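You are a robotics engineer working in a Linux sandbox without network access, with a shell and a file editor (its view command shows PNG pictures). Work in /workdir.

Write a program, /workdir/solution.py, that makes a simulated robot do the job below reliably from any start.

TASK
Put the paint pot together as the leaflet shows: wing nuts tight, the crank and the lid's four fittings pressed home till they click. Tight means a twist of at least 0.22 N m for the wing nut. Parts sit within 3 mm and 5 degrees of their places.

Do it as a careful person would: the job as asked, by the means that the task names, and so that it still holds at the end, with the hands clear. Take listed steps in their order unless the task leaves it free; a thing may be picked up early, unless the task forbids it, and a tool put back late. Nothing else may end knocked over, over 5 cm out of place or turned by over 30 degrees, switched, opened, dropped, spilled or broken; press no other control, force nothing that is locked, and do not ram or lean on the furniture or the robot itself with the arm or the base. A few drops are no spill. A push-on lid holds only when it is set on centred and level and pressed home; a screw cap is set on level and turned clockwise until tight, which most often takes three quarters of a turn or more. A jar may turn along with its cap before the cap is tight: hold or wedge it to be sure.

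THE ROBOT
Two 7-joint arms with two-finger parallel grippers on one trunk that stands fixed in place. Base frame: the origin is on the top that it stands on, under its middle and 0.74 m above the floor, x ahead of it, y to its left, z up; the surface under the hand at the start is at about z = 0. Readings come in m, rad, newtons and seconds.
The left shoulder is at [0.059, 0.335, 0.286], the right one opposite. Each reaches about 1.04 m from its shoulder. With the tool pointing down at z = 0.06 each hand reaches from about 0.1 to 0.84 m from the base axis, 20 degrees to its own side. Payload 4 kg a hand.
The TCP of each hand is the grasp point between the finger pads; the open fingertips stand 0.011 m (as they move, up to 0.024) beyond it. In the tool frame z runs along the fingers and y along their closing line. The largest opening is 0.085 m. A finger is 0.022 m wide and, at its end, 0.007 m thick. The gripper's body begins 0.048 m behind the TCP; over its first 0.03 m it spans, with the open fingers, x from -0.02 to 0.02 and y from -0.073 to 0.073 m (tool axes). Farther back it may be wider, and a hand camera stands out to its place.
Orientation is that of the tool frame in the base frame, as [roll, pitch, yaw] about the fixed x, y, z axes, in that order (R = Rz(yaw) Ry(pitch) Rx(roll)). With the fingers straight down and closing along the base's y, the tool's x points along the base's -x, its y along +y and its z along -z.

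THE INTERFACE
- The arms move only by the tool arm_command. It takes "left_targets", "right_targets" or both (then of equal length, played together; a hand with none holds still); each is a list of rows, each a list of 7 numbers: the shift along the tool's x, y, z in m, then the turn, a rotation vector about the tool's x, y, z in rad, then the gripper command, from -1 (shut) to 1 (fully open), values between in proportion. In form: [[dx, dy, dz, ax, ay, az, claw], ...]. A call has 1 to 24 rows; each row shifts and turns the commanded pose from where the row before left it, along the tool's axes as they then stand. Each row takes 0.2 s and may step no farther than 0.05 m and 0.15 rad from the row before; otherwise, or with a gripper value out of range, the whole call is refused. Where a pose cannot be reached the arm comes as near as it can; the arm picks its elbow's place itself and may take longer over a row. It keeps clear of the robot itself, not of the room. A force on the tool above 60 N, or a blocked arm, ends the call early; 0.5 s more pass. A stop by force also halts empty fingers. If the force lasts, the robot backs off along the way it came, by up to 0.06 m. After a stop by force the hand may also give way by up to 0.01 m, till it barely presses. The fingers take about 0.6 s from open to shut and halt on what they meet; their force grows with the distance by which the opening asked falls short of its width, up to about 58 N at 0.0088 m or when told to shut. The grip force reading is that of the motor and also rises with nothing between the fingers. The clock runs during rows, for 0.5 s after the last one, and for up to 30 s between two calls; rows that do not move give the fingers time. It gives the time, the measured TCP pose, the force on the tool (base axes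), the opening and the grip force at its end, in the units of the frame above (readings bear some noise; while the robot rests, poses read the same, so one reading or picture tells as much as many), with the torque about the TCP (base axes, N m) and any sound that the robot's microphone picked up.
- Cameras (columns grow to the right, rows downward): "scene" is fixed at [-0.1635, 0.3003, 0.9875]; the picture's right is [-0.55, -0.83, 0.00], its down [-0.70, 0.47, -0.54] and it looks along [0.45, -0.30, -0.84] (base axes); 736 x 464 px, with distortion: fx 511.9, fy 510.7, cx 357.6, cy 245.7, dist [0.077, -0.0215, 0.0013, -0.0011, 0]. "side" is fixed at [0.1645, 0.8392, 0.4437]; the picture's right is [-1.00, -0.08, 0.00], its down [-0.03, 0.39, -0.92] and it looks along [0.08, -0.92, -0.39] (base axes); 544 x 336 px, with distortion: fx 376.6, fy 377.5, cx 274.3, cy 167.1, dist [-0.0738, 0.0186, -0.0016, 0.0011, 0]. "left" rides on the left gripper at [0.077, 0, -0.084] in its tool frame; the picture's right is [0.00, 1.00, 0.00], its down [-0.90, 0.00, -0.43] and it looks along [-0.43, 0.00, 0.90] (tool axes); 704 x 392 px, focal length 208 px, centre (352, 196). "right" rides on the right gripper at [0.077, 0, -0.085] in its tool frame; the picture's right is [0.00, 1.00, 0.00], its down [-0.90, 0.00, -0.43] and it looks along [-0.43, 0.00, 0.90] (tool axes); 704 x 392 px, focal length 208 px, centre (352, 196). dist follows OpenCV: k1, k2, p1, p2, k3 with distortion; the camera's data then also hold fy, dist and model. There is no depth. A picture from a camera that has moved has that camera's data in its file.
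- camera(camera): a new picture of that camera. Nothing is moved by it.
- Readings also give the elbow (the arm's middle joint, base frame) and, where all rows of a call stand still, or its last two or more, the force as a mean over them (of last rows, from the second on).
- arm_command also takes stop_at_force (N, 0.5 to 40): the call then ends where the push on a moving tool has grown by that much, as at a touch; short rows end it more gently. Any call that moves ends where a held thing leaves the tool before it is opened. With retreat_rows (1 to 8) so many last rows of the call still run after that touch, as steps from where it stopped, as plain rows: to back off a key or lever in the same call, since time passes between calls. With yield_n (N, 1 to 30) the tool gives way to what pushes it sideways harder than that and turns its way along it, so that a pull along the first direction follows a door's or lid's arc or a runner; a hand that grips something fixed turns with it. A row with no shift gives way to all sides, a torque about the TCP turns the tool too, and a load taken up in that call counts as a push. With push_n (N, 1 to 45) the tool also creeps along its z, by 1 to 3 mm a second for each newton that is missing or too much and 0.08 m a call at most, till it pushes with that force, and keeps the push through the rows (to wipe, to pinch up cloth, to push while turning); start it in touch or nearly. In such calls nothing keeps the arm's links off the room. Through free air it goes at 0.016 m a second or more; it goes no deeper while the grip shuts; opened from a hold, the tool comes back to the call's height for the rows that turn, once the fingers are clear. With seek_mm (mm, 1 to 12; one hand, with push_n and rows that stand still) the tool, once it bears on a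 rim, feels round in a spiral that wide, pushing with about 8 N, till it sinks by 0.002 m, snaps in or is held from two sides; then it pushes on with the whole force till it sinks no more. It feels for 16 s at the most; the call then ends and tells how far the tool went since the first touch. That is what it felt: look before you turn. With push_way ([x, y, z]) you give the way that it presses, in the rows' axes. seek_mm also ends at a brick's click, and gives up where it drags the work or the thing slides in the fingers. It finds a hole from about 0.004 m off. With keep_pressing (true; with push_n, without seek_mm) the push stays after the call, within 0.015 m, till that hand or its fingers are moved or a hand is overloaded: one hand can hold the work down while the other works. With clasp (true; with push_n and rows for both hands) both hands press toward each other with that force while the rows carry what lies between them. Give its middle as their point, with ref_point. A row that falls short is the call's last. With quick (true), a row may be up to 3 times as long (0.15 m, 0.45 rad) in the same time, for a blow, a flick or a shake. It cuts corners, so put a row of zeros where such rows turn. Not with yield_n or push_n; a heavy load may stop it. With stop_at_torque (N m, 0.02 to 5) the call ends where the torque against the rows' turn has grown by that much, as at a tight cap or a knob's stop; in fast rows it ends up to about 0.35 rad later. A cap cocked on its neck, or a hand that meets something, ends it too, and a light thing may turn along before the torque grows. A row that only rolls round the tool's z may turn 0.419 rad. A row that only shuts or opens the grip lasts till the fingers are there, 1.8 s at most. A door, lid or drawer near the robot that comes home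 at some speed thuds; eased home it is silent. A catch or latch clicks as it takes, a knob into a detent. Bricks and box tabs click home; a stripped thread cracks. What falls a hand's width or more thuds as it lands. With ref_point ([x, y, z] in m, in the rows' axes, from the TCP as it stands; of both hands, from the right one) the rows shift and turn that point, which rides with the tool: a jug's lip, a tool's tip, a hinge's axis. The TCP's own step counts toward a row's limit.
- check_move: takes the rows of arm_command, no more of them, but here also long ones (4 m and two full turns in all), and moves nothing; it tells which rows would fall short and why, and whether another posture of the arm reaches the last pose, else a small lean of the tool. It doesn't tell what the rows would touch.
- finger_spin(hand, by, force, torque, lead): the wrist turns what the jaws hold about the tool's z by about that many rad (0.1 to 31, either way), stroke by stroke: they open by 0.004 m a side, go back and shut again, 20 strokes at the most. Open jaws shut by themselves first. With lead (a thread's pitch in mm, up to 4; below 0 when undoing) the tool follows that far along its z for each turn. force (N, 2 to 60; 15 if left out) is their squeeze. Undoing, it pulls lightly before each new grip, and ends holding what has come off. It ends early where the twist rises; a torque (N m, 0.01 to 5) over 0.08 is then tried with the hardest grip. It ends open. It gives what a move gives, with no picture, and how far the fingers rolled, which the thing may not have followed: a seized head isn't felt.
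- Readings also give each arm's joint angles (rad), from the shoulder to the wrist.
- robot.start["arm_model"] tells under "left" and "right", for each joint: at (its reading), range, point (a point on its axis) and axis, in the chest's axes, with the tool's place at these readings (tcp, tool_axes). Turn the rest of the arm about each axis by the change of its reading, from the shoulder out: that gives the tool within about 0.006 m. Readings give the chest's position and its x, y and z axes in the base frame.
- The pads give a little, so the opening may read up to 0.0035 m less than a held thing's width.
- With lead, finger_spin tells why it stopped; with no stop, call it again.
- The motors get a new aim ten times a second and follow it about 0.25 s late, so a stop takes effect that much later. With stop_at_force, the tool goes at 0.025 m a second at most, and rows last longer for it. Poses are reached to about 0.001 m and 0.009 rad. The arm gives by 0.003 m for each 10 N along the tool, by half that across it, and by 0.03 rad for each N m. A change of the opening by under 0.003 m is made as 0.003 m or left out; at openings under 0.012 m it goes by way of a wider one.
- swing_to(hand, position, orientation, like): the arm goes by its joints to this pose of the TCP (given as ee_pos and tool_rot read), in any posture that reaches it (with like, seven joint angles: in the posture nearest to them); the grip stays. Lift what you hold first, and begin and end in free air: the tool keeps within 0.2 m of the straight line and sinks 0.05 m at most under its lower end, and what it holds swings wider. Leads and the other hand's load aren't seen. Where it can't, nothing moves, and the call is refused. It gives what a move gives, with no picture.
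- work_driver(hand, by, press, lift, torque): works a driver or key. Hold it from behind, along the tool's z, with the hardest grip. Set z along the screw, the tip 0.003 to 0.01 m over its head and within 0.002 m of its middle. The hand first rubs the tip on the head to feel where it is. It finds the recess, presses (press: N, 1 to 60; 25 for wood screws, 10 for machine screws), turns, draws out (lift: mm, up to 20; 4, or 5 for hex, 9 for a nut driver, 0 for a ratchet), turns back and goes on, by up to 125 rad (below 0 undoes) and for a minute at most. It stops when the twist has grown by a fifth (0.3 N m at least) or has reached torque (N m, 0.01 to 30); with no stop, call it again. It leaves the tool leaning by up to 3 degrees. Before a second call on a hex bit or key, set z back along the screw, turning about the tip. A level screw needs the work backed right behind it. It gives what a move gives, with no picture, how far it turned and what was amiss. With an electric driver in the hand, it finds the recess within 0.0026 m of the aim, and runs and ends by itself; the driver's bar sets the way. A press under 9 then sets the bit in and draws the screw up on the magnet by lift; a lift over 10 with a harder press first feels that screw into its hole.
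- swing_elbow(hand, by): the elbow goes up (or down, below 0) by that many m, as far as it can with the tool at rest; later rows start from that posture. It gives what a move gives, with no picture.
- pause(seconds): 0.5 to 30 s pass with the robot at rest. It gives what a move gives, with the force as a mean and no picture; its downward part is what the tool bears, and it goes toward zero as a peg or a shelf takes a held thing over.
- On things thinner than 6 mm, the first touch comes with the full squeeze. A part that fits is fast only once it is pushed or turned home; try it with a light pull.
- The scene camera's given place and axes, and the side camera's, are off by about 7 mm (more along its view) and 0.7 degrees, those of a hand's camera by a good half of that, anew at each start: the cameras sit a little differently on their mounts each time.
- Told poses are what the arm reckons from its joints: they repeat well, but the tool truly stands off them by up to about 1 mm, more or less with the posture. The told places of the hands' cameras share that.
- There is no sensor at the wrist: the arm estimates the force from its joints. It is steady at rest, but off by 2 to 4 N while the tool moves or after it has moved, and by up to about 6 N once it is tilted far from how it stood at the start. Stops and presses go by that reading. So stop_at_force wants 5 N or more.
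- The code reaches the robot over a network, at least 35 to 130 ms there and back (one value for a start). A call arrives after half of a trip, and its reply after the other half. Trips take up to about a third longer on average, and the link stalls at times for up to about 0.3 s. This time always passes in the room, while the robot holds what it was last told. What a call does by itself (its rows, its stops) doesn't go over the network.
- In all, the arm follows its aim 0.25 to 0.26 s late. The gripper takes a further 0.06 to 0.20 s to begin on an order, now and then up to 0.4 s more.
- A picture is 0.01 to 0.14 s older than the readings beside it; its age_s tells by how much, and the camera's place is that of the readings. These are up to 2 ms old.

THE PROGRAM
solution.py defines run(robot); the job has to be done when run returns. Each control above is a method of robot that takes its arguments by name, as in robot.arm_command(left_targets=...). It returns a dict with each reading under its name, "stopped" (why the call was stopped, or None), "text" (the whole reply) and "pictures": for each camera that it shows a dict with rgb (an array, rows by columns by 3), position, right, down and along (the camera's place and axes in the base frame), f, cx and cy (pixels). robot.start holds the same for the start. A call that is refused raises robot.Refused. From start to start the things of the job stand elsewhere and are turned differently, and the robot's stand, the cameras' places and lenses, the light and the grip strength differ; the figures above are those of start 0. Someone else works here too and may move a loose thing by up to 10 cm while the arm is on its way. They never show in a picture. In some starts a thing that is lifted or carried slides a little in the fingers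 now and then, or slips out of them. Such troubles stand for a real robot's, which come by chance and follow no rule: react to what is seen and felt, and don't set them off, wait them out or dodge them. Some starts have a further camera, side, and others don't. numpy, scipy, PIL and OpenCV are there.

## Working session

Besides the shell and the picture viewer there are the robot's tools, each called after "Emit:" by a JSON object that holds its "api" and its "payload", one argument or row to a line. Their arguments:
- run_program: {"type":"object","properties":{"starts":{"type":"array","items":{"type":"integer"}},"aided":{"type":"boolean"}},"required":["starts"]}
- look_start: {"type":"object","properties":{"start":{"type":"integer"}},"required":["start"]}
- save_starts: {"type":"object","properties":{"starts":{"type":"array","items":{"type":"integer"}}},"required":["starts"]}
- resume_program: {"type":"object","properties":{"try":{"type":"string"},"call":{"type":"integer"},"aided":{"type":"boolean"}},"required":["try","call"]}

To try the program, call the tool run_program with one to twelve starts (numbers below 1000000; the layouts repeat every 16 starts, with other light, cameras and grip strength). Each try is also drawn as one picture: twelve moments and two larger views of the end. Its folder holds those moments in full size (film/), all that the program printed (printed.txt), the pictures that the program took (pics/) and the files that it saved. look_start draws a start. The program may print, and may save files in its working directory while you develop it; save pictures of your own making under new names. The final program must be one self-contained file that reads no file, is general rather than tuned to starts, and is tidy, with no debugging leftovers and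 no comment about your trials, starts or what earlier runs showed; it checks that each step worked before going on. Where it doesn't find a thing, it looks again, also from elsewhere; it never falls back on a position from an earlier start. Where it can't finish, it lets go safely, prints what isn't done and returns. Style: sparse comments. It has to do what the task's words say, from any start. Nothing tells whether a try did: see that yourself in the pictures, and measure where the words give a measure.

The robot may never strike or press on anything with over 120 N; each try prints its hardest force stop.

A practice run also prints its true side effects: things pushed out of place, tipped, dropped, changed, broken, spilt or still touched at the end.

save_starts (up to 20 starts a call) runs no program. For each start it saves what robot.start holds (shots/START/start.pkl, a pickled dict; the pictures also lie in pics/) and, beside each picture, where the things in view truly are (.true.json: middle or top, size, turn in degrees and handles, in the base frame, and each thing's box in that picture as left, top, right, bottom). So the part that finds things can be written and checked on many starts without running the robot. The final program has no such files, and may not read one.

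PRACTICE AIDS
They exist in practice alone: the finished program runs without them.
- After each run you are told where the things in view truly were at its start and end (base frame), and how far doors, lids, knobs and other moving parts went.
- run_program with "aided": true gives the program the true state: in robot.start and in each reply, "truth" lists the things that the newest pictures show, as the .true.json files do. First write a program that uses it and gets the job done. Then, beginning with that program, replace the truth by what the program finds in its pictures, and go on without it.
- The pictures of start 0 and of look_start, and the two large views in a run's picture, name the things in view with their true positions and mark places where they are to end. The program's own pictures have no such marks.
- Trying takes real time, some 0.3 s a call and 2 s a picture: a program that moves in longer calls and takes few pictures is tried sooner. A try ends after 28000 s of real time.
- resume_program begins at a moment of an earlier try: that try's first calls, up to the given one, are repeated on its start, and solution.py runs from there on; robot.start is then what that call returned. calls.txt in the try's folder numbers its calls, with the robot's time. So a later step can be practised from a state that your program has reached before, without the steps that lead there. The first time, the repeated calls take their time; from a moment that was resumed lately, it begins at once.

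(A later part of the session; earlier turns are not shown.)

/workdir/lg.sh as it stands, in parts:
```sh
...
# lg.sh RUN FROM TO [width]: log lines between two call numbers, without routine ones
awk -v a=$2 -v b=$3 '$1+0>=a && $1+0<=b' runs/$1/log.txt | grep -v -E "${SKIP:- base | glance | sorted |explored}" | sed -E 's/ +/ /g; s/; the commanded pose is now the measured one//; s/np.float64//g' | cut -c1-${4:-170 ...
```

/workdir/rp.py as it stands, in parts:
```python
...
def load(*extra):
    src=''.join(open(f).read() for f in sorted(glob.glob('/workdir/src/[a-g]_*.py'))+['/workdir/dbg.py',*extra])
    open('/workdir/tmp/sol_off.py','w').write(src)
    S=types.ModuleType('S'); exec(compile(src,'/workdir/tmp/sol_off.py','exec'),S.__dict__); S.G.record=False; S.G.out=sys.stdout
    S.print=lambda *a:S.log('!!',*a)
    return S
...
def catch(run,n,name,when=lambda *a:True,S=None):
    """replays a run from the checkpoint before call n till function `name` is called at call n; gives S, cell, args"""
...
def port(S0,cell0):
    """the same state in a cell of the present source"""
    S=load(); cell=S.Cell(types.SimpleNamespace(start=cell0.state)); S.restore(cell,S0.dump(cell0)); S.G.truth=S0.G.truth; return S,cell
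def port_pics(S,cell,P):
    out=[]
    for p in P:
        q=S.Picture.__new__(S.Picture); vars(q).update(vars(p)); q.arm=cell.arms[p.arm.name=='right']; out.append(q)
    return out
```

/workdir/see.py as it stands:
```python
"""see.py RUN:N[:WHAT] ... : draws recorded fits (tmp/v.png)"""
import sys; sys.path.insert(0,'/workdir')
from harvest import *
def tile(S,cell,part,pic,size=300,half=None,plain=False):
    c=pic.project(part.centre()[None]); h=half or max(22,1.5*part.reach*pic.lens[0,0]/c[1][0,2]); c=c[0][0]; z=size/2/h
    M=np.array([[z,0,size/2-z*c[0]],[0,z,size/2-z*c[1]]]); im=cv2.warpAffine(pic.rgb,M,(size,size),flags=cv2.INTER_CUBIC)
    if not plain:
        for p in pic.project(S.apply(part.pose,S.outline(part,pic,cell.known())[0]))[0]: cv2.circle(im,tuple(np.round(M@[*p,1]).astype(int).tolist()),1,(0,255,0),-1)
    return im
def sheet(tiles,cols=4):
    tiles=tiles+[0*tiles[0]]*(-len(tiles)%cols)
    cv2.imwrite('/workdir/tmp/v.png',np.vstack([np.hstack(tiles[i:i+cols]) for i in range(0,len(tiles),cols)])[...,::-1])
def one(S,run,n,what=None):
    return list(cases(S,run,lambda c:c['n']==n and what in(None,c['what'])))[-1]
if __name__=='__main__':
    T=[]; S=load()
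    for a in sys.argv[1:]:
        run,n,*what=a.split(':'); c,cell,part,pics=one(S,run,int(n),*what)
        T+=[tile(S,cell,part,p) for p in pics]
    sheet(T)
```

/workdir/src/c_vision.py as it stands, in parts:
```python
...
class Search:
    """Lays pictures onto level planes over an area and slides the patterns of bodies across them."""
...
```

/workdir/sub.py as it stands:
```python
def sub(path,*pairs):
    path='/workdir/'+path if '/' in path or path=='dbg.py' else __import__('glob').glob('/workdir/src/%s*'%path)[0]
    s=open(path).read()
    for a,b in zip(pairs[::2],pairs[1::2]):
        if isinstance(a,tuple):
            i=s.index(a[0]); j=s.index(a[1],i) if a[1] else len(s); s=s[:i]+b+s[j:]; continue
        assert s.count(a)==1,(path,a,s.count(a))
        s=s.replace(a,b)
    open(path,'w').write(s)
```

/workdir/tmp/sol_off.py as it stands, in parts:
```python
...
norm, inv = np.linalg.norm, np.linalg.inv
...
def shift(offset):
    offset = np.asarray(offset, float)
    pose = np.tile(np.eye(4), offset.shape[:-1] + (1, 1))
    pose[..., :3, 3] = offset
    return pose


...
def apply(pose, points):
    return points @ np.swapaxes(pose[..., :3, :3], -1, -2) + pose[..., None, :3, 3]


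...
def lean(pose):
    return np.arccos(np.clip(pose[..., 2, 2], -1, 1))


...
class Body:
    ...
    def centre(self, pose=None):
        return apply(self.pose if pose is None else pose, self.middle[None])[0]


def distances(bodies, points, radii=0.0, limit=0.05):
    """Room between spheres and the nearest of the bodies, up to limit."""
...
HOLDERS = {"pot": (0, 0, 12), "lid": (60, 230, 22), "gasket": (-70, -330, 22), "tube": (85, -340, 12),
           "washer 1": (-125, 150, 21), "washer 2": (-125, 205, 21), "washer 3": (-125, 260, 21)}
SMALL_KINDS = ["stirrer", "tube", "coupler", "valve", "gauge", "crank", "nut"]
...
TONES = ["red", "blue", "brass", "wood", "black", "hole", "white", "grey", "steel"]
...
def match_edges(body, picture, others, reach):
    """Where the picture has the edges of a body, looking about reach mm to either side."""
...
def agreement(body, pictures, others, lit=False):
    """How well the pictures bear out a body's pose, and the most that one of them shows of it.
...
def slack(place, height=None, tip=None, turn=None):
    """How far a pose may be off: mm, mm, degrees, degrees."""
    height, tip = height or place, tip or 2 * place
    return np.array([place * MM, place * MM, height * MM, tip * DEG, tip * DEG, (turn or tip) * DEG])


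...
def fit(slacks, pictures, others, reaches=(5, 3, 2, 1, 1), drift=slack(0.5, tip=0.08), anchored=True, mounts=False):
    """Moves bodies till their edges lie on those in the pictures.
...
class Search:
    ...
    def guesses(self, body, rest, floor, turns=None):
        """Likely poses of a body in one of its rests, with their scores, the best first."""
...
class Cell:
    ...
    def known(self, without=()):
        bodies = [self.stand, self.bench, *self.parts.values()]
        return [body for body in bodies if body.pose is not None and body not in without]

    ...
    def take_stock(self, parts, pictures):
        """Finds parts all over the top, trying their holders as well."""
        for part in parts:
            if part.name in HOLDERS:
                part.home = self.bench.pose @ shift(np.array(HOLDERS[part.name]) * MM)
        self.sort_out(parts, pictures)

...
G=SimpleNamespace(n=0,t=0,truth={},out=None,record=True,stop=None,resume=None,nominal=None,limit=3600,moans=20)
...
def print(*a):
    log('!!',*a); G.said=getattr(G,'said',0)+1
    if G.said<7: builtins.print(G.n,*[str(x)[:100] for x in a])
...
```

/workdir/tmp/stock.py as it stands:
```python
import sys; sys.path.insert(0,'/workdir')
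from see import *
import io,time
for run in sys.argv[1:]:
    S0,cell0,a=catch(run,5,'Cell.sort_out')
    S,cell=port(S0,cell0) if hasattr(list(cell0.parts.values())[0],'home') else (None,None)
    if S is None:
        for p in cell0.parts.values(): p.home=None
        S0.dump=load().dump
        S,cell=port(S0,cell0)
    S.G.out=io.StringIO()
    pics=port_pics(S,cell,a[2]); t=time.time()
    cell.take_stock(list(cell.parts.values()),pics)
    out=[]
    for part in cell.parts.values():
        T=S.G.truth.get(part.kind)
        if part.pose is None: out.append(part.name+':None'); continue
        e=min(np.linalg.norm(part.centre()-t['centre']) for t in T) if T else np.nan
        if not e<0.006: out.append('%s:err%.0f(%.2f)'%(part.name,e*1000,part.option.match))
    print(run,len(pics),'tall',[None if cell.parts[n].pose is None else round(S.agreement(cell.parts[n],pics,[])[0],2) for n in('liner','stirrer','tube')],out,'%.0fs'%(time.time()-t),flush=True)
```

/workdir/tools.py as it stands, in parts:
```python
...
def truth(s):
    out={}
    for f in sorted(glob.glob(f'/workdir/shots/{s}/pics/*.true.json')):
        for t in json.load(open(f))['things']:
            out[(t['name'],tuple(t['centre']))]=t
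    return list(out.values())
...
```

```bash
cd /workdir && sed -n 1,165p src/c_vision.py; sed -n 30,122p src/b_models.py; cat tmp/white.py
```

```text
# ---------------------------------------------------------------- seeing

TONES = ["red", "blue", "brass", "wood", "black", "hole", "white", "grey", "steel"]
CELL = 0.0025
LAYER = 0.006
PLAIN = 0.53
UNSEEN = [0, 0, 0, -1]
REACHES = 25, 14, 6, 4, 2, 1
FIRM_GRIP = np.array([1.5 * MM, 0.5 * MM, 1.5 * MM, 0.2 * DEG, 0.2 * DEG, 0.2 * DEG])
LOOSE_GRIP = np.array([3 * MM, 0.8 * MM, 3 * MM, 3 * DEG, 7 * DEG, 3 * DEG])


def ramp(value, low, high):
    return np.clip((value - low) / (high - low), 0, 1)


def likeness(rgb, tone, level, tint):
    """How well colours match a tone, from 0 to 1, in a picture of this brightness and blueness."""
    r, g, b = rgb[..., 0], rgb[..., 1], rgb[..., 2]
    scale = np.maximum(np.maximum(r, g), b) + 15
    yellow = (2 * g - r - b) / scale
    if tone == "red":
        return ramp((r - np.maximum(g, b)) / scale, 0.2, 0.55)
    if tone == "blue":
        return ramp((b - np.maximum(r, g)) / scale, 0.12, 0.45)
    if tone == "brass":
        return ramp((r - b) / scale, 0.1, 0.45) * ramp(yellow, 0.06, 0.22)
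    if tone == "wood":
        return ramp((r - b) / scale, 0.2, 0.45) * ramp(np.abs(yellow), 0.3, 0.15)
    if tone == "black":
        return ramp((b - g) / scale - tint, 0.02, 0.11) * ramp(np.log(scale / level), 0.7, 0.2) * ramp(b - g, 55, 35)
    if tone == "hole":
        return ramp(np.log(scale / level), 0.9, 0)
    return ramp(np.log((np.minimum(np.minimum(r, g), b) + 15) / level), -0.3, min(np.log(250 / level), 0.9))


class Picture:
    def __init__(self, arm, shot, spheres):
        self.arm, self.rgb = arm, shot["rgb"]
        self.told = np.eye(4)
        self.told[:3] = np.transpose([shot[key] for key in ("right", "down", "along", "position")])
        self.lens = np.array([[shot["f"], 0, shot["cx"]], [0, shot["f"], shot["cy"]], [0, 0, 1]])
        self.nudge = np.zeros(6)
        sample = self.rgb[:230:4, 100:-100:4].reshape(-1, 3) + 15.0
        self.light = min(np.median(sample.max(1)), 150), np.quantile((sample[:, 2] - sample[:, 1]) / sample.max(1), 0.6)
        centres, radii = spheres
        ahead = apply(inv(self.told), centres)
        keep = (norm(ahead, axis=1) > radii + 0.012) & (ahead[:, 2] > -radii) & (radii > 0)
        self.spheres = centres[keep], radii[keep] + 0.0012

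    @property
    def pose(self):
        return self.told @ screw(self.arm.mount + self.nudge)

    def project(self, points):
        local = apply(inv(self.pose), points)
        return local @ self.lens[:2].T / np.maximum(local[:, 2:], 0.001), local

    def sees(self, points, bodies):
        pixels, local = self.project(points)
        seen = (local[:, 2] > 0.02) & (pixels > 3).all(1) & (pixels < np.array(self.rgb.shape[1::-1]) - 4).all(1)
        eye = self.pose[:3, 3]
        seen[seen] = ~in_line_of_sight(*self.spheres, eye, points[seen]).any(1)
        seen[seen] = ~hidden(bodies, eye, points[seen])
        return seen

    def colours(self, pixels):
        return cv2.remap(self.rgb, pixels.astype(np.float32), None, cv2.INTER_LINEAR).astype(np.float32)


@lru_cache(maxsize=None)
def edges_of(body):
    """Every edge of a body, with the planes of the faces to its left and right."""
    table = []
    for piece in body.pieces + body.marks:
        if piece.tone is None:
            continue
        low, high = piece.corners.reshape(2, -1, 3)
        normals = piece.normals @ piece.frame[:3, :3].T
        *sides, top, bottom = np.c_[normals, -piece.offsets - normals @ piece.frame[:3, 3]]
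        crisp = piece.tone == "steel" or piece.reach > 0.025 or (piece.tone == "white" and piece.bore > 0)
        tone = TONES.index(piece.tone)
        if piece.tone == "brass" and not piece.round:
            sides = [UNSEEN] * len(sides)
        for k in range(len(low)):
            table += [(high[k - 1], high[k], top, sides[k - 1], crisp, tone),
                      (low[k], low[k - 1], bottom, sides[k - 1], crisp, tone),
                      (low[k], high[k], sides[k - 1], sides[k], False, tone)]
        for face, height in ((top, piece.half), (bottom, -piece.half)) if piece.bore else ():
            angles = circle(len(low) if piece.round else 24) * -np.sign(height)
            rim = apply(piece.frame @ rise(height), piece.bore * np.c_[np.cos(angles), np.sin(angles), 0 * angles])
            for a, b in zip(np.roll(rim, 1, 0), rim):
                inward = rim.mean(0) - (a + b) / 2
                table.append((a, b, face, np.r_[inward, -inward @ a] if piece.lowest else UNSEEN, True, tone))
    return [np.array(column) for column in zip(*table)]


def outline(body, picture, others):
    """Points on the edges that show in a picture, their outward normals there, and their tones."""
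    starts, ends, left, right, crisp, tones = edges_of(body)
    eye = inv(body.pose) @ picture.pose[:, 3]
    left, right = left @ eye > 0, right @ eye > 0
    sign = np.where(crisp & left, 1, 1 * left - right)
    starts, ends, tones, sign = (column[sign != 0] for column in (starts, ends, tones, sign))
    (first, near), (last, far) = (picture.project(apply(body.pose, p)) for p in (starts, ends))
    lengths = norm(last - first, axis=1) * (np.minimum(near[:, 2], far[:, 2]) > 0.03) + 1e-9
    total = np.cumsum(lengths)
    places = np.arange(0.7, total[-1], max(1.4, total[-1] / 500))
    k = np.searchsorted(total, places)
    points = ends[k] + (starts - ends)[k] * ((total[k] - places) / lengths[k])[:, None]
    normals = (last - first)[k, ::-1] * [-1, 1] * (sign / lengths)[k, None]
    seen = picture.sees(apply(body.pose, points), [body] + [other for other in others if other is not body])
    return points[seen], normals[seen], tones[k][seen], seen.mean() if len(seen) else 0.0


def match_edges(body, picture, others, reach):
    """Where the picture has the edges of a body, looking about reach mm to either side."""
    points, normals, tones, share = outline(body, picture, others)
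    if len(points) < 8:
        return None
    pixels, local = picture.project(apply(body.pose, points))
    reach = max(2, round(reach * MM * picture.lens[0, 0] / np.median(local[:, 2])))
    steps = np.arange(-reach - 2, reach + 2.1, 0.5)
    colours = picture.colours(pixels[:, None] + normals[:, None] * steps[:, None])
    like = np.zeros(colours.shape[:2])
    for tone in np.unique(tones):
        like[tones == tone] = likeness(colours[tones == tone], TONES[tone], *picture.light)
    inner, outer = colours[:, 2:-6], colours[:, 6:-2]
    contrast = norm(inner - outer, axis=2) / np.sqrt(inner.max(2) + outer.max(2) + 40) / 4
    steps = steps[4:-4]
    drop = np.maximum(like[:, :-8] - like[:, 8:], 0)
    response = contrast * (0.25 + drop)
    rows = np.arange(len(points))
    peak = np.clip((response * np.exp(-0.3 * (steps / reach) ** 2)).argmax(1), 1, len(steps) - 2)
    before, at, after = (response[rows, peak + k] for k in (-1, 0, 1))
    offsets = steps[peak] + 0.5 * np.clip((after - before) / (4 * at - 2 * before - 2 * after + 1e-6), -1, 1)
    strength = np.minimum(at / 0.5, 1) * (at > 0.95 * np.maximum(before, after))
    return SimpleNamespace(body=body, picture=picture, points=points, normals=normals, share=share, tones=tones,
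                           found=pixels + normals * offsets[:, None], strength=strength, offsets=offsets, reach=reach,
                           likeness=like[rows, peak + 1])


def agreement(body, pictures, others, lit=False):
    """How well the pictures bear out a body's pose, and the most that one of them shows of it.

    If it is lit, not shaded by the fingers, its white pieces must look white.
    """
    matches = list(filter(None, (match_edges(body, picture, others, 0) for picture in pictures)))
    if not matches:
        return 0.0, 0.0
    strength, offsets, tones, like = (np.concatenate([getattr(m, key) for m in matches])
                                      for key in ("strength", "offsets", "tones", "likeness"))
    score = (np.sqrt(strength) * np.exp(-0.3 * offsets ** 2)).mean()
    for tone in range(TONES.index("black")):
        if (tones == tone).mean() > 0.1:
            score *= 0.5 + 0.5 * ramp(like[tones == tone].mean(), 0, 0.3)
    if lit and (tones == TONES.index("white")).mean() > 0.1:
        score *= 0.5 + 0.5 * ramp(like[tones == TONES.index("white")].mean(), 0.2, 0.5)
    return score, max(m.share for m in matches)


def slack(place, height=None, tip=None, turn=None):
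    """How far a pose may be off: mm, mm, degrees, degrees."""

def hole(radius, height, at=(0, 0)):
    return Piece("hole", radius, height - 0.01, height, at)


def hold(point, width, direction, spread=0, cost=0):
    return shift(np.array(point) * MM) @ spin(Z, direction - np.pi / 2) @ DOWN, width * MM, spread, cost


def across(height, width, cost=0):
    return [hold((0, 0, height), width, a, cost=cost) for a in circle(24)]


def by_wall(radius, height, width):
    return [hold((radius * np.cos(a), radius * np.sin(a), height), width, a + turn)
            for a in circle(24) for turn in (0, np.pi)]


def both_ways(point, width, directions=(0,), spread=0, cost=0):
    return [hold(point, width, a * DEG + turn, spread, cost) for a in directions for turn in (0, np.pi)]


def end_to_end(length, spread=0):
    return [(rise(length / 2 * MM) @ spin(X, turn), length * MM, spread, 0) for turn in (np.pi / 2, -np.pi / 2)]


def tipped(*angles):
    return [(angle, 0) for angle in angles]


def make_parts():
    parts = [
        Part("pot", [Piece("grey", 88, 94, 100, bore=57), Piece(None, 62, 10, 94, bore=57),
                     Piece(None, 73, 0, 14, bore=57)] + [Piece("steel", 3.8, 100, 132, at) for at in STUDS],
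             round_=False),
        Part("lid", [Piece("grey", 88, 0, 6), Piece("grey", 14.8, 6, 36, bore=4.2)]
             + [Piece(tone, 9.2, 6, 16, at, 4.3) for tone, at in PORTS.items()],
             across(28, 30), marks=[hole(4.4, 6, at) for at in STUDS], round_=False),
        Part("liner", [Piece("white", 55, 0, 97, bore=52), Piece(None, 52, 0, 4)], by_wall(53, 93, 4),
             marks=[Piece("grey", 36, 4, 8, bore=31.5), Piece("white", 53.5, 95, 96)], rests=tipped(0, 90)),
        Part("stirrer", [Piece("steel", 30, 0, 12, bore=27), Piece("steel", 4, 0, 154)],
             across(144, 8) + across(45, 8, 1), rests=tipped(0, 100)),
        Part("gasket", [Piece("blue", 67, 0, 6, bore=55)], by_wall(61, 3, 12)),
        Part("tube", [Piece("steel", 4, 0, 90), Piece("white", 9, 90, 108), Piece("steel", 5, 108, 120)],
             across(101, 18) + across(60, 8, 1.5), rests=tipped(0, 87)),
        Part("coupler", [Piece("brass", 4, 0, 12), Piece("blue", 9, 12, 30), Piece("brass", 5, 30, 42)],
             across(24, 18) + end_to_end(42), rests=tipped(90, 0)),
        Part("valve", [Piece("brass", 4, 0, 12), Piece("brass", 6.7, 12, 27), Piece("red", 8.5, 27, 38)],
             across(32, 17) + across(15, 13.4, 1.5) + end_to_end(38), rests=tipped(86, 0, 180)),
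        Part("gauge", [Piece("brass", 4, 0, 12), Piece("brass", 7, 12, 24), Piece("black", 20, 24, 40)],
             across(33, 40), marks=[Piece("white", 18.4, 39.99, 40)], rests=tipped(0, 58, 90, 180)),
        Part("crank", [Piece("black", 10, 0, 19), box("black", (0, 43), (-6.3, 6.3), (12, 18.5)),
                       Piece("wood", 8, 18.5, 42, (36, 0))],
             both_ways((36, 0, 33), 16) + both_ways((0, 0, 12), 20, [90]) + end_to_end(19), round_=False,
             rests=[(90, 90), (90, -90), (0, 0), (20, 0), (153, 0)]),
    ]
    wings = [Piece("brass", WING, -2, 2, frame=spin(Z, a) @ spin(X, np.pi / 2)) for a in (0, np.pi)]
    for number in (1, 2, 3):
        parts.append(Part(f"washer {number}", [Piece("white", 11, 0, 4, bore=4.5)], across(2, 22)))
        parts.append(Part(f"nut {number}", [Piece("brass", 7.8, 0, 10, bore=4), *wings],
                          both_ways((0, 0, 17), 37.2) + both_ways((0, 0, 17), 36.6, (10, -10), 1.7, 0.3)
                          + end_to_end(21.5, 8), round_=False,
                          rests=[(90, 90), (90, 71), (90, 109), (116, 90), (0, 0)]))
    return {part.name: part for part in parts}


def make_bench():
    """The board with its holders and what stands round it, from where the pot first stands."""
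    holders = [box("wood", (-18.5, 18.5), (-18.5, 18.5), (12, 61), at=(85, -340), bore=5),
               box("wood", (-38, 138), (367, 403), (12, 28)),
               box("wood", (-115, -95), (342, 350), (12, 34)), Piece("wood", 3.3, 12, 28, (-105, 382))]
    for y in (150, 205, 260):
        holders += [Piece("wood", 3.3, 12, 22, (-70, y)), Piece("wood", 7, 12, 21, (-125, y)),
                    Piece("wood", 3.3, 21, 28, (-125, y))]
    holders += [box("wood", (x - 4, x + 4), (-400, -260), (12, 22)) for x in (-100, -40)]
    holders += [box("wood", (0, 120), (y - 4, y + 4), (12, 22)) for y in (180, 280)]
    slope = shift([0.184, 0, 0.012]) @ spin(Y, 32 * DEG)
    bench = Body("bench", holders + [
        box(None, (-170, 390), (-505, 475), (-50, 12)),
        box(None, (0, 300), (-222, 222), (0, 335), frame=slope),
        box(None, (370, 900), (-1000, 1000), (0, 60)),
        box(None, (415, 900), (-1000, 1000), (0, 1500)),
        box(None, (-900, 900), (-900, -560), (0, 1500))])
    bench.rests = [np.eye(4)]
    return bench


def make_stand():
    pieces = [box(None, (-1000, 1000), (-1000, 1000), (-100, 0)), Piece(None, 52, 0, 110),
              box(None, (-95, 85), (-40, 40), (95, 155)), rod((0.012, 0, 0.1), (-0.176, 0, 0.8), 0.035)]
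    for y in (330, -330):
        pieces += [Piece(None, 46.5, 0, 60, (60, y)), Piece(None, 60, 60, 345, (60, y))]
    return Body("stand", pieces, np.eye(4))
import sys; sys.path.insert(0,'/workdir')
from see import *
import io, collections
S=load(); S.G.out=io.StringIO(); R=collections.defaultdict(list)
for c,cell,part,pics in cases(S,'03[45]_*',lambda c:c['what'] in('confirm','held','sits','hover') and c['name'].split()[0] in('tube','washer','liner','gauge') and (c['what']=='confirm' or c['n']%2)):
    M=list(filter(None,(S.match_edges(part,p,cell.known(),0) for p in pics)))
    if not M or not c['truth'].get(part.kind): continue
    tones=np.concatenate([m.tones for m in M]); w=tones==S.TONES.index('white')
    rgb=np.concatenate([m.picture.colours((m.found-1.5*m.normals)[None])[0] for m in M])[w]
    if w.mean()<=0.1: continue
    true=np.linalg.norm(error(S,c,part)[:3])<6
    R[part.kind,c['what'] if true else 'FALSE'].append((round(float(((rgb[:,0]-rgb[:,2])/(rgb.max(1)+15)).mean()),2),round(float(S.agreement(part,pics,cell.known())[0]),2)))
for k in sorted(R): print(k,len(R[k]),sorted(R[k])[::-1][:30 if k[1]=='FALSE' else 3])
```

```bash
cd /workdir && cat > tmp/wl.py <<'EOF'
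import sys; sys.path.insert(0,'/workdir')
from see import *
import io,time
S1=load()
for run in sys.argv[1:]:
    run=os.path.basename(run)
    S0,cell0,a=catch(run,5,'Cell.sort_out')
    for p in cell0.parts.values(): p.home=None
    S0.dump=S1.dump
    S,cell=port(S0,cell0); S.G.out=io.StringIO()
    pics=port_pics(S,cell,a[2]); out=[]
    for n in('liner','tube','washer 1','washer 2','washer 3','gauge'):
        part=cell.parts[n]; T=S.G.truth.get(part.kind)
        k=int(n[-1])-1 if n[-1].isdigit() else 0
        if not T or k>=len(T) or T[k]['tilt']>10: out.append(n+' -'); continue
        part.pose=S.shift(np.array(T[k]['centre'])-part.middle)
        S.fit({part:S.slack(3,1,0.1/part.reach)},pics,cell.known(),(4,2,1))
        M=list(filter(None,(S.match_edges(part,p,cell.known(),0) for p in pics)))
        if not M: out.append(n+' unseen'); continue
        tones=np.concatenate([m.tones for m in M]); like=np.concatenate([m.likeness for m in M]); w=tones==S.TONES.index('white')
        out.append('%s %.2f/%.2f'%(n[:2],S.agreement(part,pics,cell.known())[0],like[w].mean() if w.mean()>0.1 else np.nan))
    print(run,*out,'level %.0f'%np.mean([p.light[0] for p in pics]),flush=True)
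EOF
(timeout 560 python3 tmp/wl.py runs/035_* > tmp/o1 2>&1 &
timeout 560 python3 tmp/wl.py runs/034_* > tmp/o2 2>&1; wait); cat tmp/o1 tmp/o2
```

```text
035_start50 li 0.60/0.62 tu 0.81/0.91 wa 0.88/1.00 wa 0.79/0.93 wa 0.72/0.81 ga 0.64/0.78 level 126
035_start51 li 0.71/0.80 tu 0.81/0.88 wa 0.88/0.98 wa 0.87/1.00 wa 0.86/1.00 ga 0.71/0.85 level 137
035_start53 li 0.67/0.83 tu 0.78/0.85 wa 0.90/0.99 wa 0.89/0.99 wa 0.85/0.98 ga 0.72/0.84 level 138
035_start57 li 0.68/0.75 tu 0.82/0.89 wa 0.92/0.98 wa 0.91/0.99 wa 0.91/0.96 ga 0.75/0.97 level 120
035_start59 li 0.66/0.75 tu 0.80/0.86 wa 0.89/0.95 wa 0.89/0.96 wa 0.86/0.89 ga 0.77/0.93 level 126
035_start62 li 0.72/0.79 tu 0.78/0.93 wa 0.88/1.00 wa 0.87/1.00 wa 0.86/0.99 gauge - level 123
035_start64 li 0.60/0.73 tu 0.71/0.88 wa 0.88/0.96 wa 0.87/0.96 wa 0.91/0.96 ga 0.79/0.90 level 125
035_start65 li 0.66/0.78 tu 0.75/0.87 wa 0.85/0.97 wa 0.82/0.92 wa 0.90/1.00 ga 0.70/0.92 level 124
035_start68 li 0.65/0.84 tu 0.77/0.92 wa 0.86/0.97 wa 0.85/1.00 wa 0.87/1.00 ga 0.75/0.93 level 139
035_start70 li 0.69/0.75 tu 0.81/0.93 wa 0.87/0.96 wa 0.90/0.98 wa 0.90/0.97 ga 0.84/1.00 level 105
035_start72 li 0.61/0.73 tu 0.76/0.92 wa 0.77/0.89 wa 0.82/0.96 wa 0.74/0.80 ga 0.68/0.81 level 124
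035_start77 li 0.66/0.68 tu 0.75/0.87 wa 0.91/0.95 wa 0.84/0.89 wa 0.83/0.85 ga 0.77/0.90 level 107
034_start48 li 0.65/0.73 tu 0.77/0.82 wa 0.90/0.99 wa 0.89/0.99 wa 0.89/0.99 ga 0.83/1.00 level 124
034_start49 li 0.56/0.67 tu 0.50/0.74 wa 0.77/0.87 wa 0.72/0.92 wa 0.73/0.86 ga 0.71/0.88 level 123
034_start50 li 0.59/0.62 tu 0.81/0.92 wa 0.88/1.00 wa 0.78/0.92 wa 0.71/0.81 ga 0.65/0.80 level 126
034_start52 li 0.67/0.79 tu 0.81/0.89 wa 0.86/0.95 wa 0.83/0.91 wa 0.81/0.90 ga 0.71/0.81 level 136
034_start54 li 0.69/0.76 tu 0.79/0.92 wa 0.89/1.00 wa 0.86/0.95 wa 0.91/1.00 ga 0.81/1.00 level 123
034_start55 li 0.59/0.59 tu 0.60/0.85 wa 0.73/0.89 wa 0.74/0.89 wa 0.75/0.82 ga 0.84/1.00 level 120
034_start56 li 0.66/0.75 tu 0.80/0.91 wa 0.83/0.94 wa 0.86/1.00 wa 0.77/0.88 ga 0.63/0.74 level 124
034_start58 li 0.64/0.70 tu 0.80/0.94 wa 0.89/0.99 wa 0.82/0.91 wa 0.82/0.88 ga 0.66/0.81 level 112
034_start60 li 0.64/0.71 tu 0.76/0.93 wa 0.90/0.98 wa 0.79/0.85 wa 0.81/0.86 ga 0.64/0.70 level 115
034_start61 li 0.67/0.69 tu 0.75/0.95 wa 0.76/0.98 wa 0.56/0.87 wa 0.53/0.70 ga 0.66/0.93 level 110
034_start62 li 0.71/0.82 tu 0.78/0.93 wa 0.87/0.99 wa 0.84/0.95 wa 0.88/0.99 gauge - level 123
034_start63 li 0.70/0.82 tu 0.78/0.88 wa 0.90/1.00 wa 0.85/0.96 wa 0.86/0.96 gauge - level 136
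```

```bash
cd /workdir && sed -n 1,28p src/b_models.py; cat > tmp/q.py <<'EOF'
import sys; sys.path.insert(0,'/workdir')
from see import *
import io,time
S1=load()
run,name=sys.argv[1:3]
S0,cell0,a=catch(run,5,'Cell.sort_out')
for p in cell0.parts.values(): p.home=None
S0.dump=S1.dump
S,cell=port(S0,cell0)
pics=port_pics(S,cell,a[2]); print(S.G.truth[name])
old=S.candidates
def cand(part,search,known,earlier,tries):
    if part.kind==name:
        for rest in range(len(part.rests)):
            for fl in search.floors: print(rest,fl,[(round(float(s),2),part.centre(p).round(3).tolist(),round(float(S.distances(known,S.apply(p,part.skin)).min()),3)) for s,p in search.guesses(part,rest,fl)[:7]])
    f=old(part,search,known,earlier,tries)
    if part.kind==name: print('found',[(round(float(o.match),2),part.centre(o.pose).round(3)) for o in f])
    return f
S.candidates=cand
oa=S.agreement
def ag(b,p,k,lit=False):
    r=oa(b,p,k,lit)
    if b.name==name: print('   ag',np.round(r,2),b.centre().round(3),round(S.lean(b.pose),2),round(S.distances([x for x in k if x is not b],S.apply(b.pose,b.skin)).min(),4))
    return r
S.agreement=ag
cell.take_stock(list(cell.parts.values()),pics)
EOF
python3 tmp/q.py 035_start70 liner 2>&1 | cut -c1-420 | head -50
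```

```text
# ---------------------------------------------------------------- the things (sizes in mm)

STUDS = [76 * np.array([np.cos(a * DEG), np.sin(a * DEG)]) for a in (180, 55, -55)]
PORTS = {"black": (46, 0), "white": (-1.6, 44.1), "red": (-36.2, 24.8), "blue": (-23, -39.8)}
WING = [(6.6, 2), (17, 6), (18.6, 18), (16.2, 21.5), (9, 21.5), (6.3, 12)]
HOLDERS = {"pot": (0, 0, 12), "lid": (60, 230, 22), "gasket": (-70, -330, 22), "tube": (85, -340, 12),
           "washer 1": (-125, 150, 21), "washer 2": (-125, 205, 21), "washer 3": (-125, 260, 21)}
SMALL_KINDS = ["stirrer", "tube", "coupler", "valve", "gauge", "crank", "nut"]
BOARD_TOP = 0.012
FLOORS = 0.0, BOARD_TOP
DOWN = spin(Y, np.pi)


class Part(Body):
    """A loose thing. Its origin is the middle of its underside as it stands in the pot.

    A hold is a tool pose at the point between the pads, a width, how far the two contacts lie
    to either side of the closing line, and how much worse than the best hold it is.
    """

    def __init__(self, name, pieces, holds=(), round_=True, **options):
        super().__init__(name, pieces, round_=round_, **options)
        self.holds, self.kind = holds, name.split()[0]
        self.skin = np.vstack([piece.skin() for piece in pieces])
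        self.seat = self.last = self.home = None
        self.turns, self.tight, self.false_leads = 0.0, False, []
[{'name': 'pot liner', 'centre': [0.381, -0.266, 0.061], 'size': [0.11, 0.11, 0.097], 'yaw': 100.0, 'tilt': 0, 'foot_top_z': [0.012, 0.109]}]
   0     0    8 sorted pot [ 0.372 -0.096  0.078] 0.5 err [ 1.9 -0.9 -0.2] tilt 0/0
   0     0    9 sorted lid [0.432 0.134 0.041] 0.78 err [ 2.  -1.   0.7] tilt 0/0
   0     0    9 sorted gasket [ 0.303 -0.426  0.025] 0.86 err [ 2.6 -1.1  0.5] tilt 0/0
0 0.0 [(0.42, [0.407, -0.261, 0.048], -0.012), (0.41, [0.395, -0.241, 0.048], -0.012), (0.41, [0.385, -0.244, 0.048], -0.012), (0.4, [0.425, -0.261, 0.048], -0.012), (0.4, [0.435, -0.246, 0.048], -0.012), (0.38, [0.425, -0.276, 0.048], -0.012), (0.37, [0.022, -0.406, 0.048], -0.029)]
0 0.012 [(0.43, [0.392, -0.234, 0.06], -0.002), (0.43, [0.41, -0.269, 0.06], 0.0), (0.42, [0.402, -0.236, 0.06], 0.0), (0.41, [0.432, -0.249, 0.06], 0.0), (0.4, [0.417, -0.239, 0.06], 0.0), (0.4, [0.39, -0.254, 0.06], 0.0), (0.39, [0.382, -0.234, 0.06], -0.002)]
1 0.0 [(0.54, [0.392, -0.256, 0.055], -0.012), (0.42, [0.005, -0.431, 0.055], -0.003), (0.39, [0.027, -0.436, 0.055], -0.005), (0.36, [0.017, -0.401, 0.055], -0.025), (0.35, [0.062, -0.551, 0.055], 0.0), (0.34, [0.047, -0.529, 0.055], 0.0), (0.33, [0.425, -0.271, 0.055], -0.012)]
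1 0.012 [(0.55, [0.385, -0.266, 0.067], 0.0), (0.38, [0.022, -0.429, 0.067], -0.019), (0.38, [0.01, -0.419, 0.067], -0.007), (0.38, [0.032, -0.426, 0.067], -0.018), (0.36, [0.05, -0.439, 0.067], -0.006), (0.35, [0.025, -0.396, 0.067], -0.039), (0.35, [0.432, -0.281, 0.067], 0.0)]
   ag [0.08 0.36] [ 0.066 -0.558  0.048] 0.01 -0.0008
   ag [0.14 0.34] [ 0.018 -0.426  0.049] 0.03 -0.0095
   ag [0.1  0.26] [ 0.061 -0.576  0.048] 0.02 -0.0012
   ag [0.14 0.26] [-0.003 -0.415  0.048] 0.01 -0.0091
   ag [0.12 0.39] [ 0.018 -0.462  0.049] 0.04 -0.002
   ag [0.2  0.62] [ 0.391 -0.238  0.059] 0.03 -0.0035
   ag [0.28 0.63] [ 0.396 -0.267  0.061] 0.03 -0.0018
   ag [0.18 0.62] [ 0.402 -0.234  0.06 ] 0.01 -0.0015
   ag [0.18 0.64] [ 0.429 -0.251  0.06 ] 0.03 -0.0015
   ag [0.18 0.63] [ 0.412 -0.238  0.059] 0.03 -0.0033
   ag [0.12 0.36] [ 0.008 -0.423  0.055] 1.59 -0.0117
   ag [0.1  0.42] [ 0.026 -0.431  0.055] 1.57 -0.0076
   ag [0.08 0.37] [ 0.06  -0.554  0.055] 1.56 -0.0005
   ag [0.08 0.4 ] [ 0.042 -0.529  0.055] 1.57 0.0001
   ag [0.11 0.43] [ 0.021 -0.453  0.055] 1.58 -0.0003
   ag [0.3  0.45] [ 0.382 -0.269  0.064] 1.59 -0.0043
   ag [0.16 0.12] [ 0.006 -0.411  0.067] 1.57 -0.0143
   ag [0.11 0.45] [ 0.045 -0.441  0.067] 1.57 -0.0051
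   ag [0.18 0.43] [ 0.434 -0.282  0.066] 1.59 -0.0015
   ag [0.11 0.1 ] [-0.009 -0.408  0.067] 1.57 -0.0092
found []
   0     0   15 sorted liner None False 
   0     0   16 sorted washer 1 [0.247 0.109 0.023] 0.89 err [ 2.1 -1.   0.5] tilt 4/0
   0     0   16 sorted washer 2 [0.247 0.164 0.024] 0.89 err [ 2.5 -1.1  0.7] tilt 4/0
   0     0   16 sorted washer 3 [0.247 0.054 0.024] 0.86 err [ 2.  -1.2  0.7] tilt 6/0
   0     0   32 sorted stirrer [ 0.221 -0.095  0.09 ] 0.69 err [ 1.8 -1.1  0.8] tilt 0/0
   0     0   32 sorted tube [ 0.458 -0.437  0.072] 0.8 err [ 3.4 -1.7  0.3] tilt 2/0
   0     0   32 sorted coupler [0.487 0.378 0.022] 0.7 err [ 3.3 -0.9  0.6] tilt 87/91
   0     0   32 sorted valve [0.448 0.26  0.02 ] 0.8 err [ 3.  -1.4  0.4] tilt 81/86
   0     0   32 sorted gauge [0.148 0.107 0.02 ] 0.83 err [ 1.6 -0.8  0. ] tilt 2/0
   0     0   32 sorted crank [0.236 0.228 0.021] 0.75 err [ 3.  -0.1  0.2] tilt 90/90
   0     0   32 sorted nut 1 [0.39  0.332 0.02 ] 0.83 err [ 2.  -0.2 -0. ] tilt 93/90
   0     0   32 sorted nut 2 [0.291 0.35  0.02 ] 0.75 err [ 2.   0.4 -0.4] tilt 92/90
   0     0   32 sorted nut 3 [0.307 0.284 0.019] 0.7 err [ 2.8 -0.7 -0.7] tilt 90/90
```

```bash
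cd /workdir && sed -n 165,222p src/c_vision.py; cat > tmp/q2.py <<'EOF'
import sys; sys.path.insert(0,'/workdir')
from see import *
import io,time
S1=load()
for run in sys.argv[1:]:
    run=os.path.basename(run)
    S0,cell0,a=catch(run,5,'Cell.sort_out')
    for p in cell0.parts.values(): p.home=None
    S0.dump=S1.dump
    S,cell=port(S0,cell0); S.G.out=io.StringIO()
    pics=port_pics(S,cell,a[2]); part=cell.parts['liner']; T=np.array(S.G.truth['liner'][0]['centre'])
    known=cell.known([part]+[p for p in cell.parts.values() if p.kind in('washer','tube')])
    search=S.Search(pics,T[:2]-0.15,T[:2]+0.15,known); out=[]
    for rest in(0,1):
      for s,pose in search.guesses(part,rest,0.012)[:5 if rest==0 else 1]:
        part.pose=S.shift(part.centre(pose)*[1,1,0]+[0,0,0.012]); e=[np.linalg.norm((part.centre()-T)[:2])]
        for k in range(3):
            S.fit({part:S.slack(150*part.reach,2,0.2/part.reach,15)},pics,known,S.REACHES); e.append(np.linalg.norm((part.centre()-T)[:2]))
        out.append('/'.join('%.0f'%(x*1000) for x in e))
    print(run,*out,flush=True)
EOF
(timeout 560 python3 tmp/q2.py runs/035_* > tmp/o1 2>&1 &
timeout 560 python3 tmp/q2.py runs/034_* > tmp/o2 2>&1; wait); cat tmp/o1 tmp/o2
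```

```text
    """How far a pose may be off: mm, mm, degrees, degrees."""
    height, tip = height or place, tip or 2 * place
    return np.array([place * MM, place * MM, height * MM, tip * DEG, tip * DEG, (turn or tip) * DEG])


def hinged(body, pivot, play):
    """The firmness of a body's pose, given the play that it has in the axes of a pivot."""
    lever = block_diag(pivot[:3, :3].T, pivot[:3, :3].T)
    lever[:3, 3:] = lever[:3, :3] @ np.cross(np.eye(3), pivot[:3, 3] - body.centre()).T
    return lever.T @ np.diag(play ** -2.0) @ lever


def fit(slacks, pictures, others, reaches=(5, 3, 2, 1, 1), drift=slack(0.5, tip=0.08), anchored=True, mounts=False):
    """Moves bodies till their edges lie on those in the pictures.

    The cameras may drift a little from their told places, but not the last if anchored. With mounts,
    the way that each camera sits on its hand is found as well.
    """
    slacks = dict(slacks)
    slacks.update({picture: drift for picture in pictures[:len(pictures) - anchored]})
    if mounts:
        slacks.update({picture.arm: slack(4, tip=0.5) for picture in pictures})
    slot = {thing: slice(6 * k, 6 * k + 6) for k, thing in enumerate(slacks)}
    firmness = block_diag(*(play if play.ndim > 1 else np.diag(play ** -2.0) for play in slacks.values()))
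    moved = np.zeros(len(firmness))
    bodies = [thing for thing in slacks if isinstance(thing, Body)]
    for picture in pictures:
        picture.nudge = np.zeros(6)
    for reach in reaches:
        matches = [match_edges(body, picture, others, reach) for body, picture in product(bodies, pictures)]
        for _ in range(2):
            system, pull = firmness.copy(), firmness @ moved
            for match in filter(None, matches):
                picture, body = match.picture, match.body
                points = apply(body.pose, match.points)
                pixels, local = picture.project(points)
                misses = ((pixels - match.found) * match.normals).sum(1)
                slope = np.c_[match.normals, -(match.normals * local[:, :2]).sum(1) / local[:, 2]]
                slope *= picture.lens[0, 0] / local[:, 2:]
                world = slope @ picture.pose[:3, :3].T
                rates = np.zeros((len(points), len(moved)))
                rates[:, slot[body]] = np.c_[world, np.cross(points - body.centre(), world)]
                for thing in slot.keys() & {picture, picture.arm}:
                    rates[:, slot[thing]] = -np.c_[slope, np.cross(local, slope)]
                weights = match.strength / (1 + (misses * 3 / match.reach) ** 2) ** 2 * (2 / match.reach) ** 2
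                system += rates.T @ (rates * weights[:, None])
                pull += rates.T @ (weights * misses)
            step = -np.linalg.solve(system, pull)
            moved += step
            for thing, where in slot.items():
                if isinstance(thing, Body):
                    thing.pose = shift(thing.centre()) @ screw(step[where]) @ shift(-thing.centre()) @ thing.pose
                elif isinstance(thing, Picture):
                    thing.nudge = moved[where].copy()
                else:
                    thing.mount = thing.mount + step[where]


035_start50 16/1/1/1 23/2/1/1 40/37/34/28 50/51/51/50 61/65/71/79 2/1/1/1
035_start51 35/28/24/23 51/47/44/37 43/34/26/23 48/44/37/31 46/52/54/56 6/2/2/2
035_start53 15/1/1/1 35/23/5/1 38/31/23/15 0/1/1/1 52/51/51/50 6/1/1/1
035_start57 52/47/44/43 38/39/40/40 38/34/33/31 34/32/27/15 16/1/1/1 6/1/1/1
035_start59 21/2/2/2 39/39/39/39 61/61/63/65 58/54/53/53 65/65/64/65 3/2/2/2
035_start62 15/2/2/2 38/28/7/2 40/31/24/6 0/2/2/2 46/43/42/41 4/2/2/2
035_start64 13/3/2/2 38/29/9/2 29/4/2/2 4/3/2/2 38/33/28/23 6/2/2/2
035_start65 15/1/1/1 35/34/33/32 28/22/1/1 58/54/51/51 50/43/39/39 3/1/1/1
035_start68 15/1/1/1 28/14/1/1 40/38/36/34 38/28/14/1 0/1/1/1 8/1/1/1
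035_start70 24/3/3/3 35/32/29/27 55/53/49/45 42/38/31/24 32/27/23/11 3/3/3/3
035_start72 24/3/2/3 13/2/2/2 31/3/2/2 41/43/48/55 2/2/2/2 6/2/3/2
035_start77 13/2/2/2 35/29/23/3 29/20/2/2 38/23/2/2 4/2/2/2 6/2/2/2
034_start48 16/2/2/2 47/44/41/37 2/2/2/2 38/30/12/3 50/49/49/49 3/2/2/2
034_start49 12/2/1/1 49/45/45/45 40/38/37/34 55/59/62/64 55/52/50/49 3/1/1/1
034_start50 23/2/1/1 13/1/1/1 40/37/33/27 53/51/50/49 61/66/72/81 8/1/1/1
034_start52 16/1/1/1 0/1/1/1 38/27/10/1 18/1/1/1 53/47/44/45 2/1/1/1
034_start54 33/31/30/29 21/1/1/1 35/37/39/40 53/49/44/40 16/1/1/1 3/1/1/1
034_start55 175/176/177/177 0/2/2/2 34/30/26/22 140/137/134/132 46/45/45/44 6/2/2/2
034_start56 28/17/1/1 39/33/23/1 30/18/1/1 10/1/1/1 25/1/1/1 6/1/1/1
034_start58 17/2/2/2 50/54/62/64 22/2/2/2 35/29/22/15 18/2/2/2 7/2/2/2
034_start60 15/3/3/3 39/40/42/44 33/24/16/3 18/2/3/3 51/52/54/54 6/3/3/3
034_start61 13/2/2/2 26/17/1/2 39/38/38/36 42/38/33/25 35/27/20/1 5/2/2/2
034_start62 18/2/2/2 38/28/4/2 38/28/17/2 3/2/2/2 53/51/50/46 6/2/2/2
034_start63 15/2/2/1 43/39/35/34 55/52/50/51 40/36/33/32 49/46/49/50 9/1/1/1
```

```bash
cd /workdir && cat > tmp/e4.py <<'EOF'
import sys; sys.path.insert(0,'/workdir')
from sub import sub
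sub('c_vision','''def candidates(part, search, known, earlier, tries):''','''def likely_poses(part, search, rest, floor):
    """Guesses at a part's pose. The standing liner shows its middle best to the pattern of a lying one."""
    blobs = search.guesses(part, 1, floor)[:2] if part.kind == "liner" and rest == 0 else []
    return [(score, shift([*part.centre(pose)[:2], floor])) for score, pose in blobs] + search.guesses(part, rest, floor)


def candidates(part, search, known, earlier, tries):''',
'''for score, pose in search.guesses(part, rest, floor)
                        if''','''for score, pose in likely_poses(part, search, rest, floor)
                        if''')
EOF
python3 tmp/e4.py; awk 'length>120 && !/#DEBUG/' src/*.py
(timeout 570 python3 tmp/stock.py 035_start51 035_start70 035_start50 034_start48 034_start49 034_start52 034_start54 034_start55 > tmp/o1 2>&1 &
timeout 570 python3 tmp/stock.py 034_start56 034_start58 034_start60 034_start61 034_start63 035_start57 035_start72 > tmp/o2 2>&1; wait); cat tmp/o1 tmp/o2 | sed 's/np.float64//g'
```

```text
    return [(score, shift([*part.centre(pose)[:2], floor])) for score, pose in blobs] + search.guesses(part, rest, floor)
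035_start51 8 tall [(0.68), (0.68), (0.67)] [] 26s
035_start70 8 tall [(0.66), (0.69), (0.66)] [] 26s
035_start50 8 tall [(0.58), (0.64), (0.62)] [] 29s
034_start48 8 tall [(0.65), (0.69), (0.66)] [] 26s
034_start49 8 tall [(0.62), None, (0.49)] ['stirrer:None'] 26s
034_start52 8 tall [(0.66), (0.71), (0.67)] [] 24s
034_start54 8 tall [(0.67), (0.71), (0.65)] [] 23s
034_start55 8 tall [(0.6), (0.61), (0.51)] ['washer 1:err7(0.81)', 'washer 2:err7(0.78)'] 22s
034_start56 8 tall [(0.63), (0.58), (0.68)] [] 27s
034_start58 8 tall [(0.61), (0.6), (0.6)] [] 28s
034_start60 8 tall [(0.66), (0.62), (0.6)] [] 30s
034_start61 8 tall [(0.67), (0.63), (0.59)] ['valve:err7(0.67)'] 30s
034_start63 8 tall [(0.67), (0.6), (0.63)] [] 32s
035_start57 8 tall [(0.64), (0.58), (0.71)] ['crank:err7(0.63)'] 28s
035_start72 8 tall [(0.59), (0.59), (0.56)] [] 24s
```

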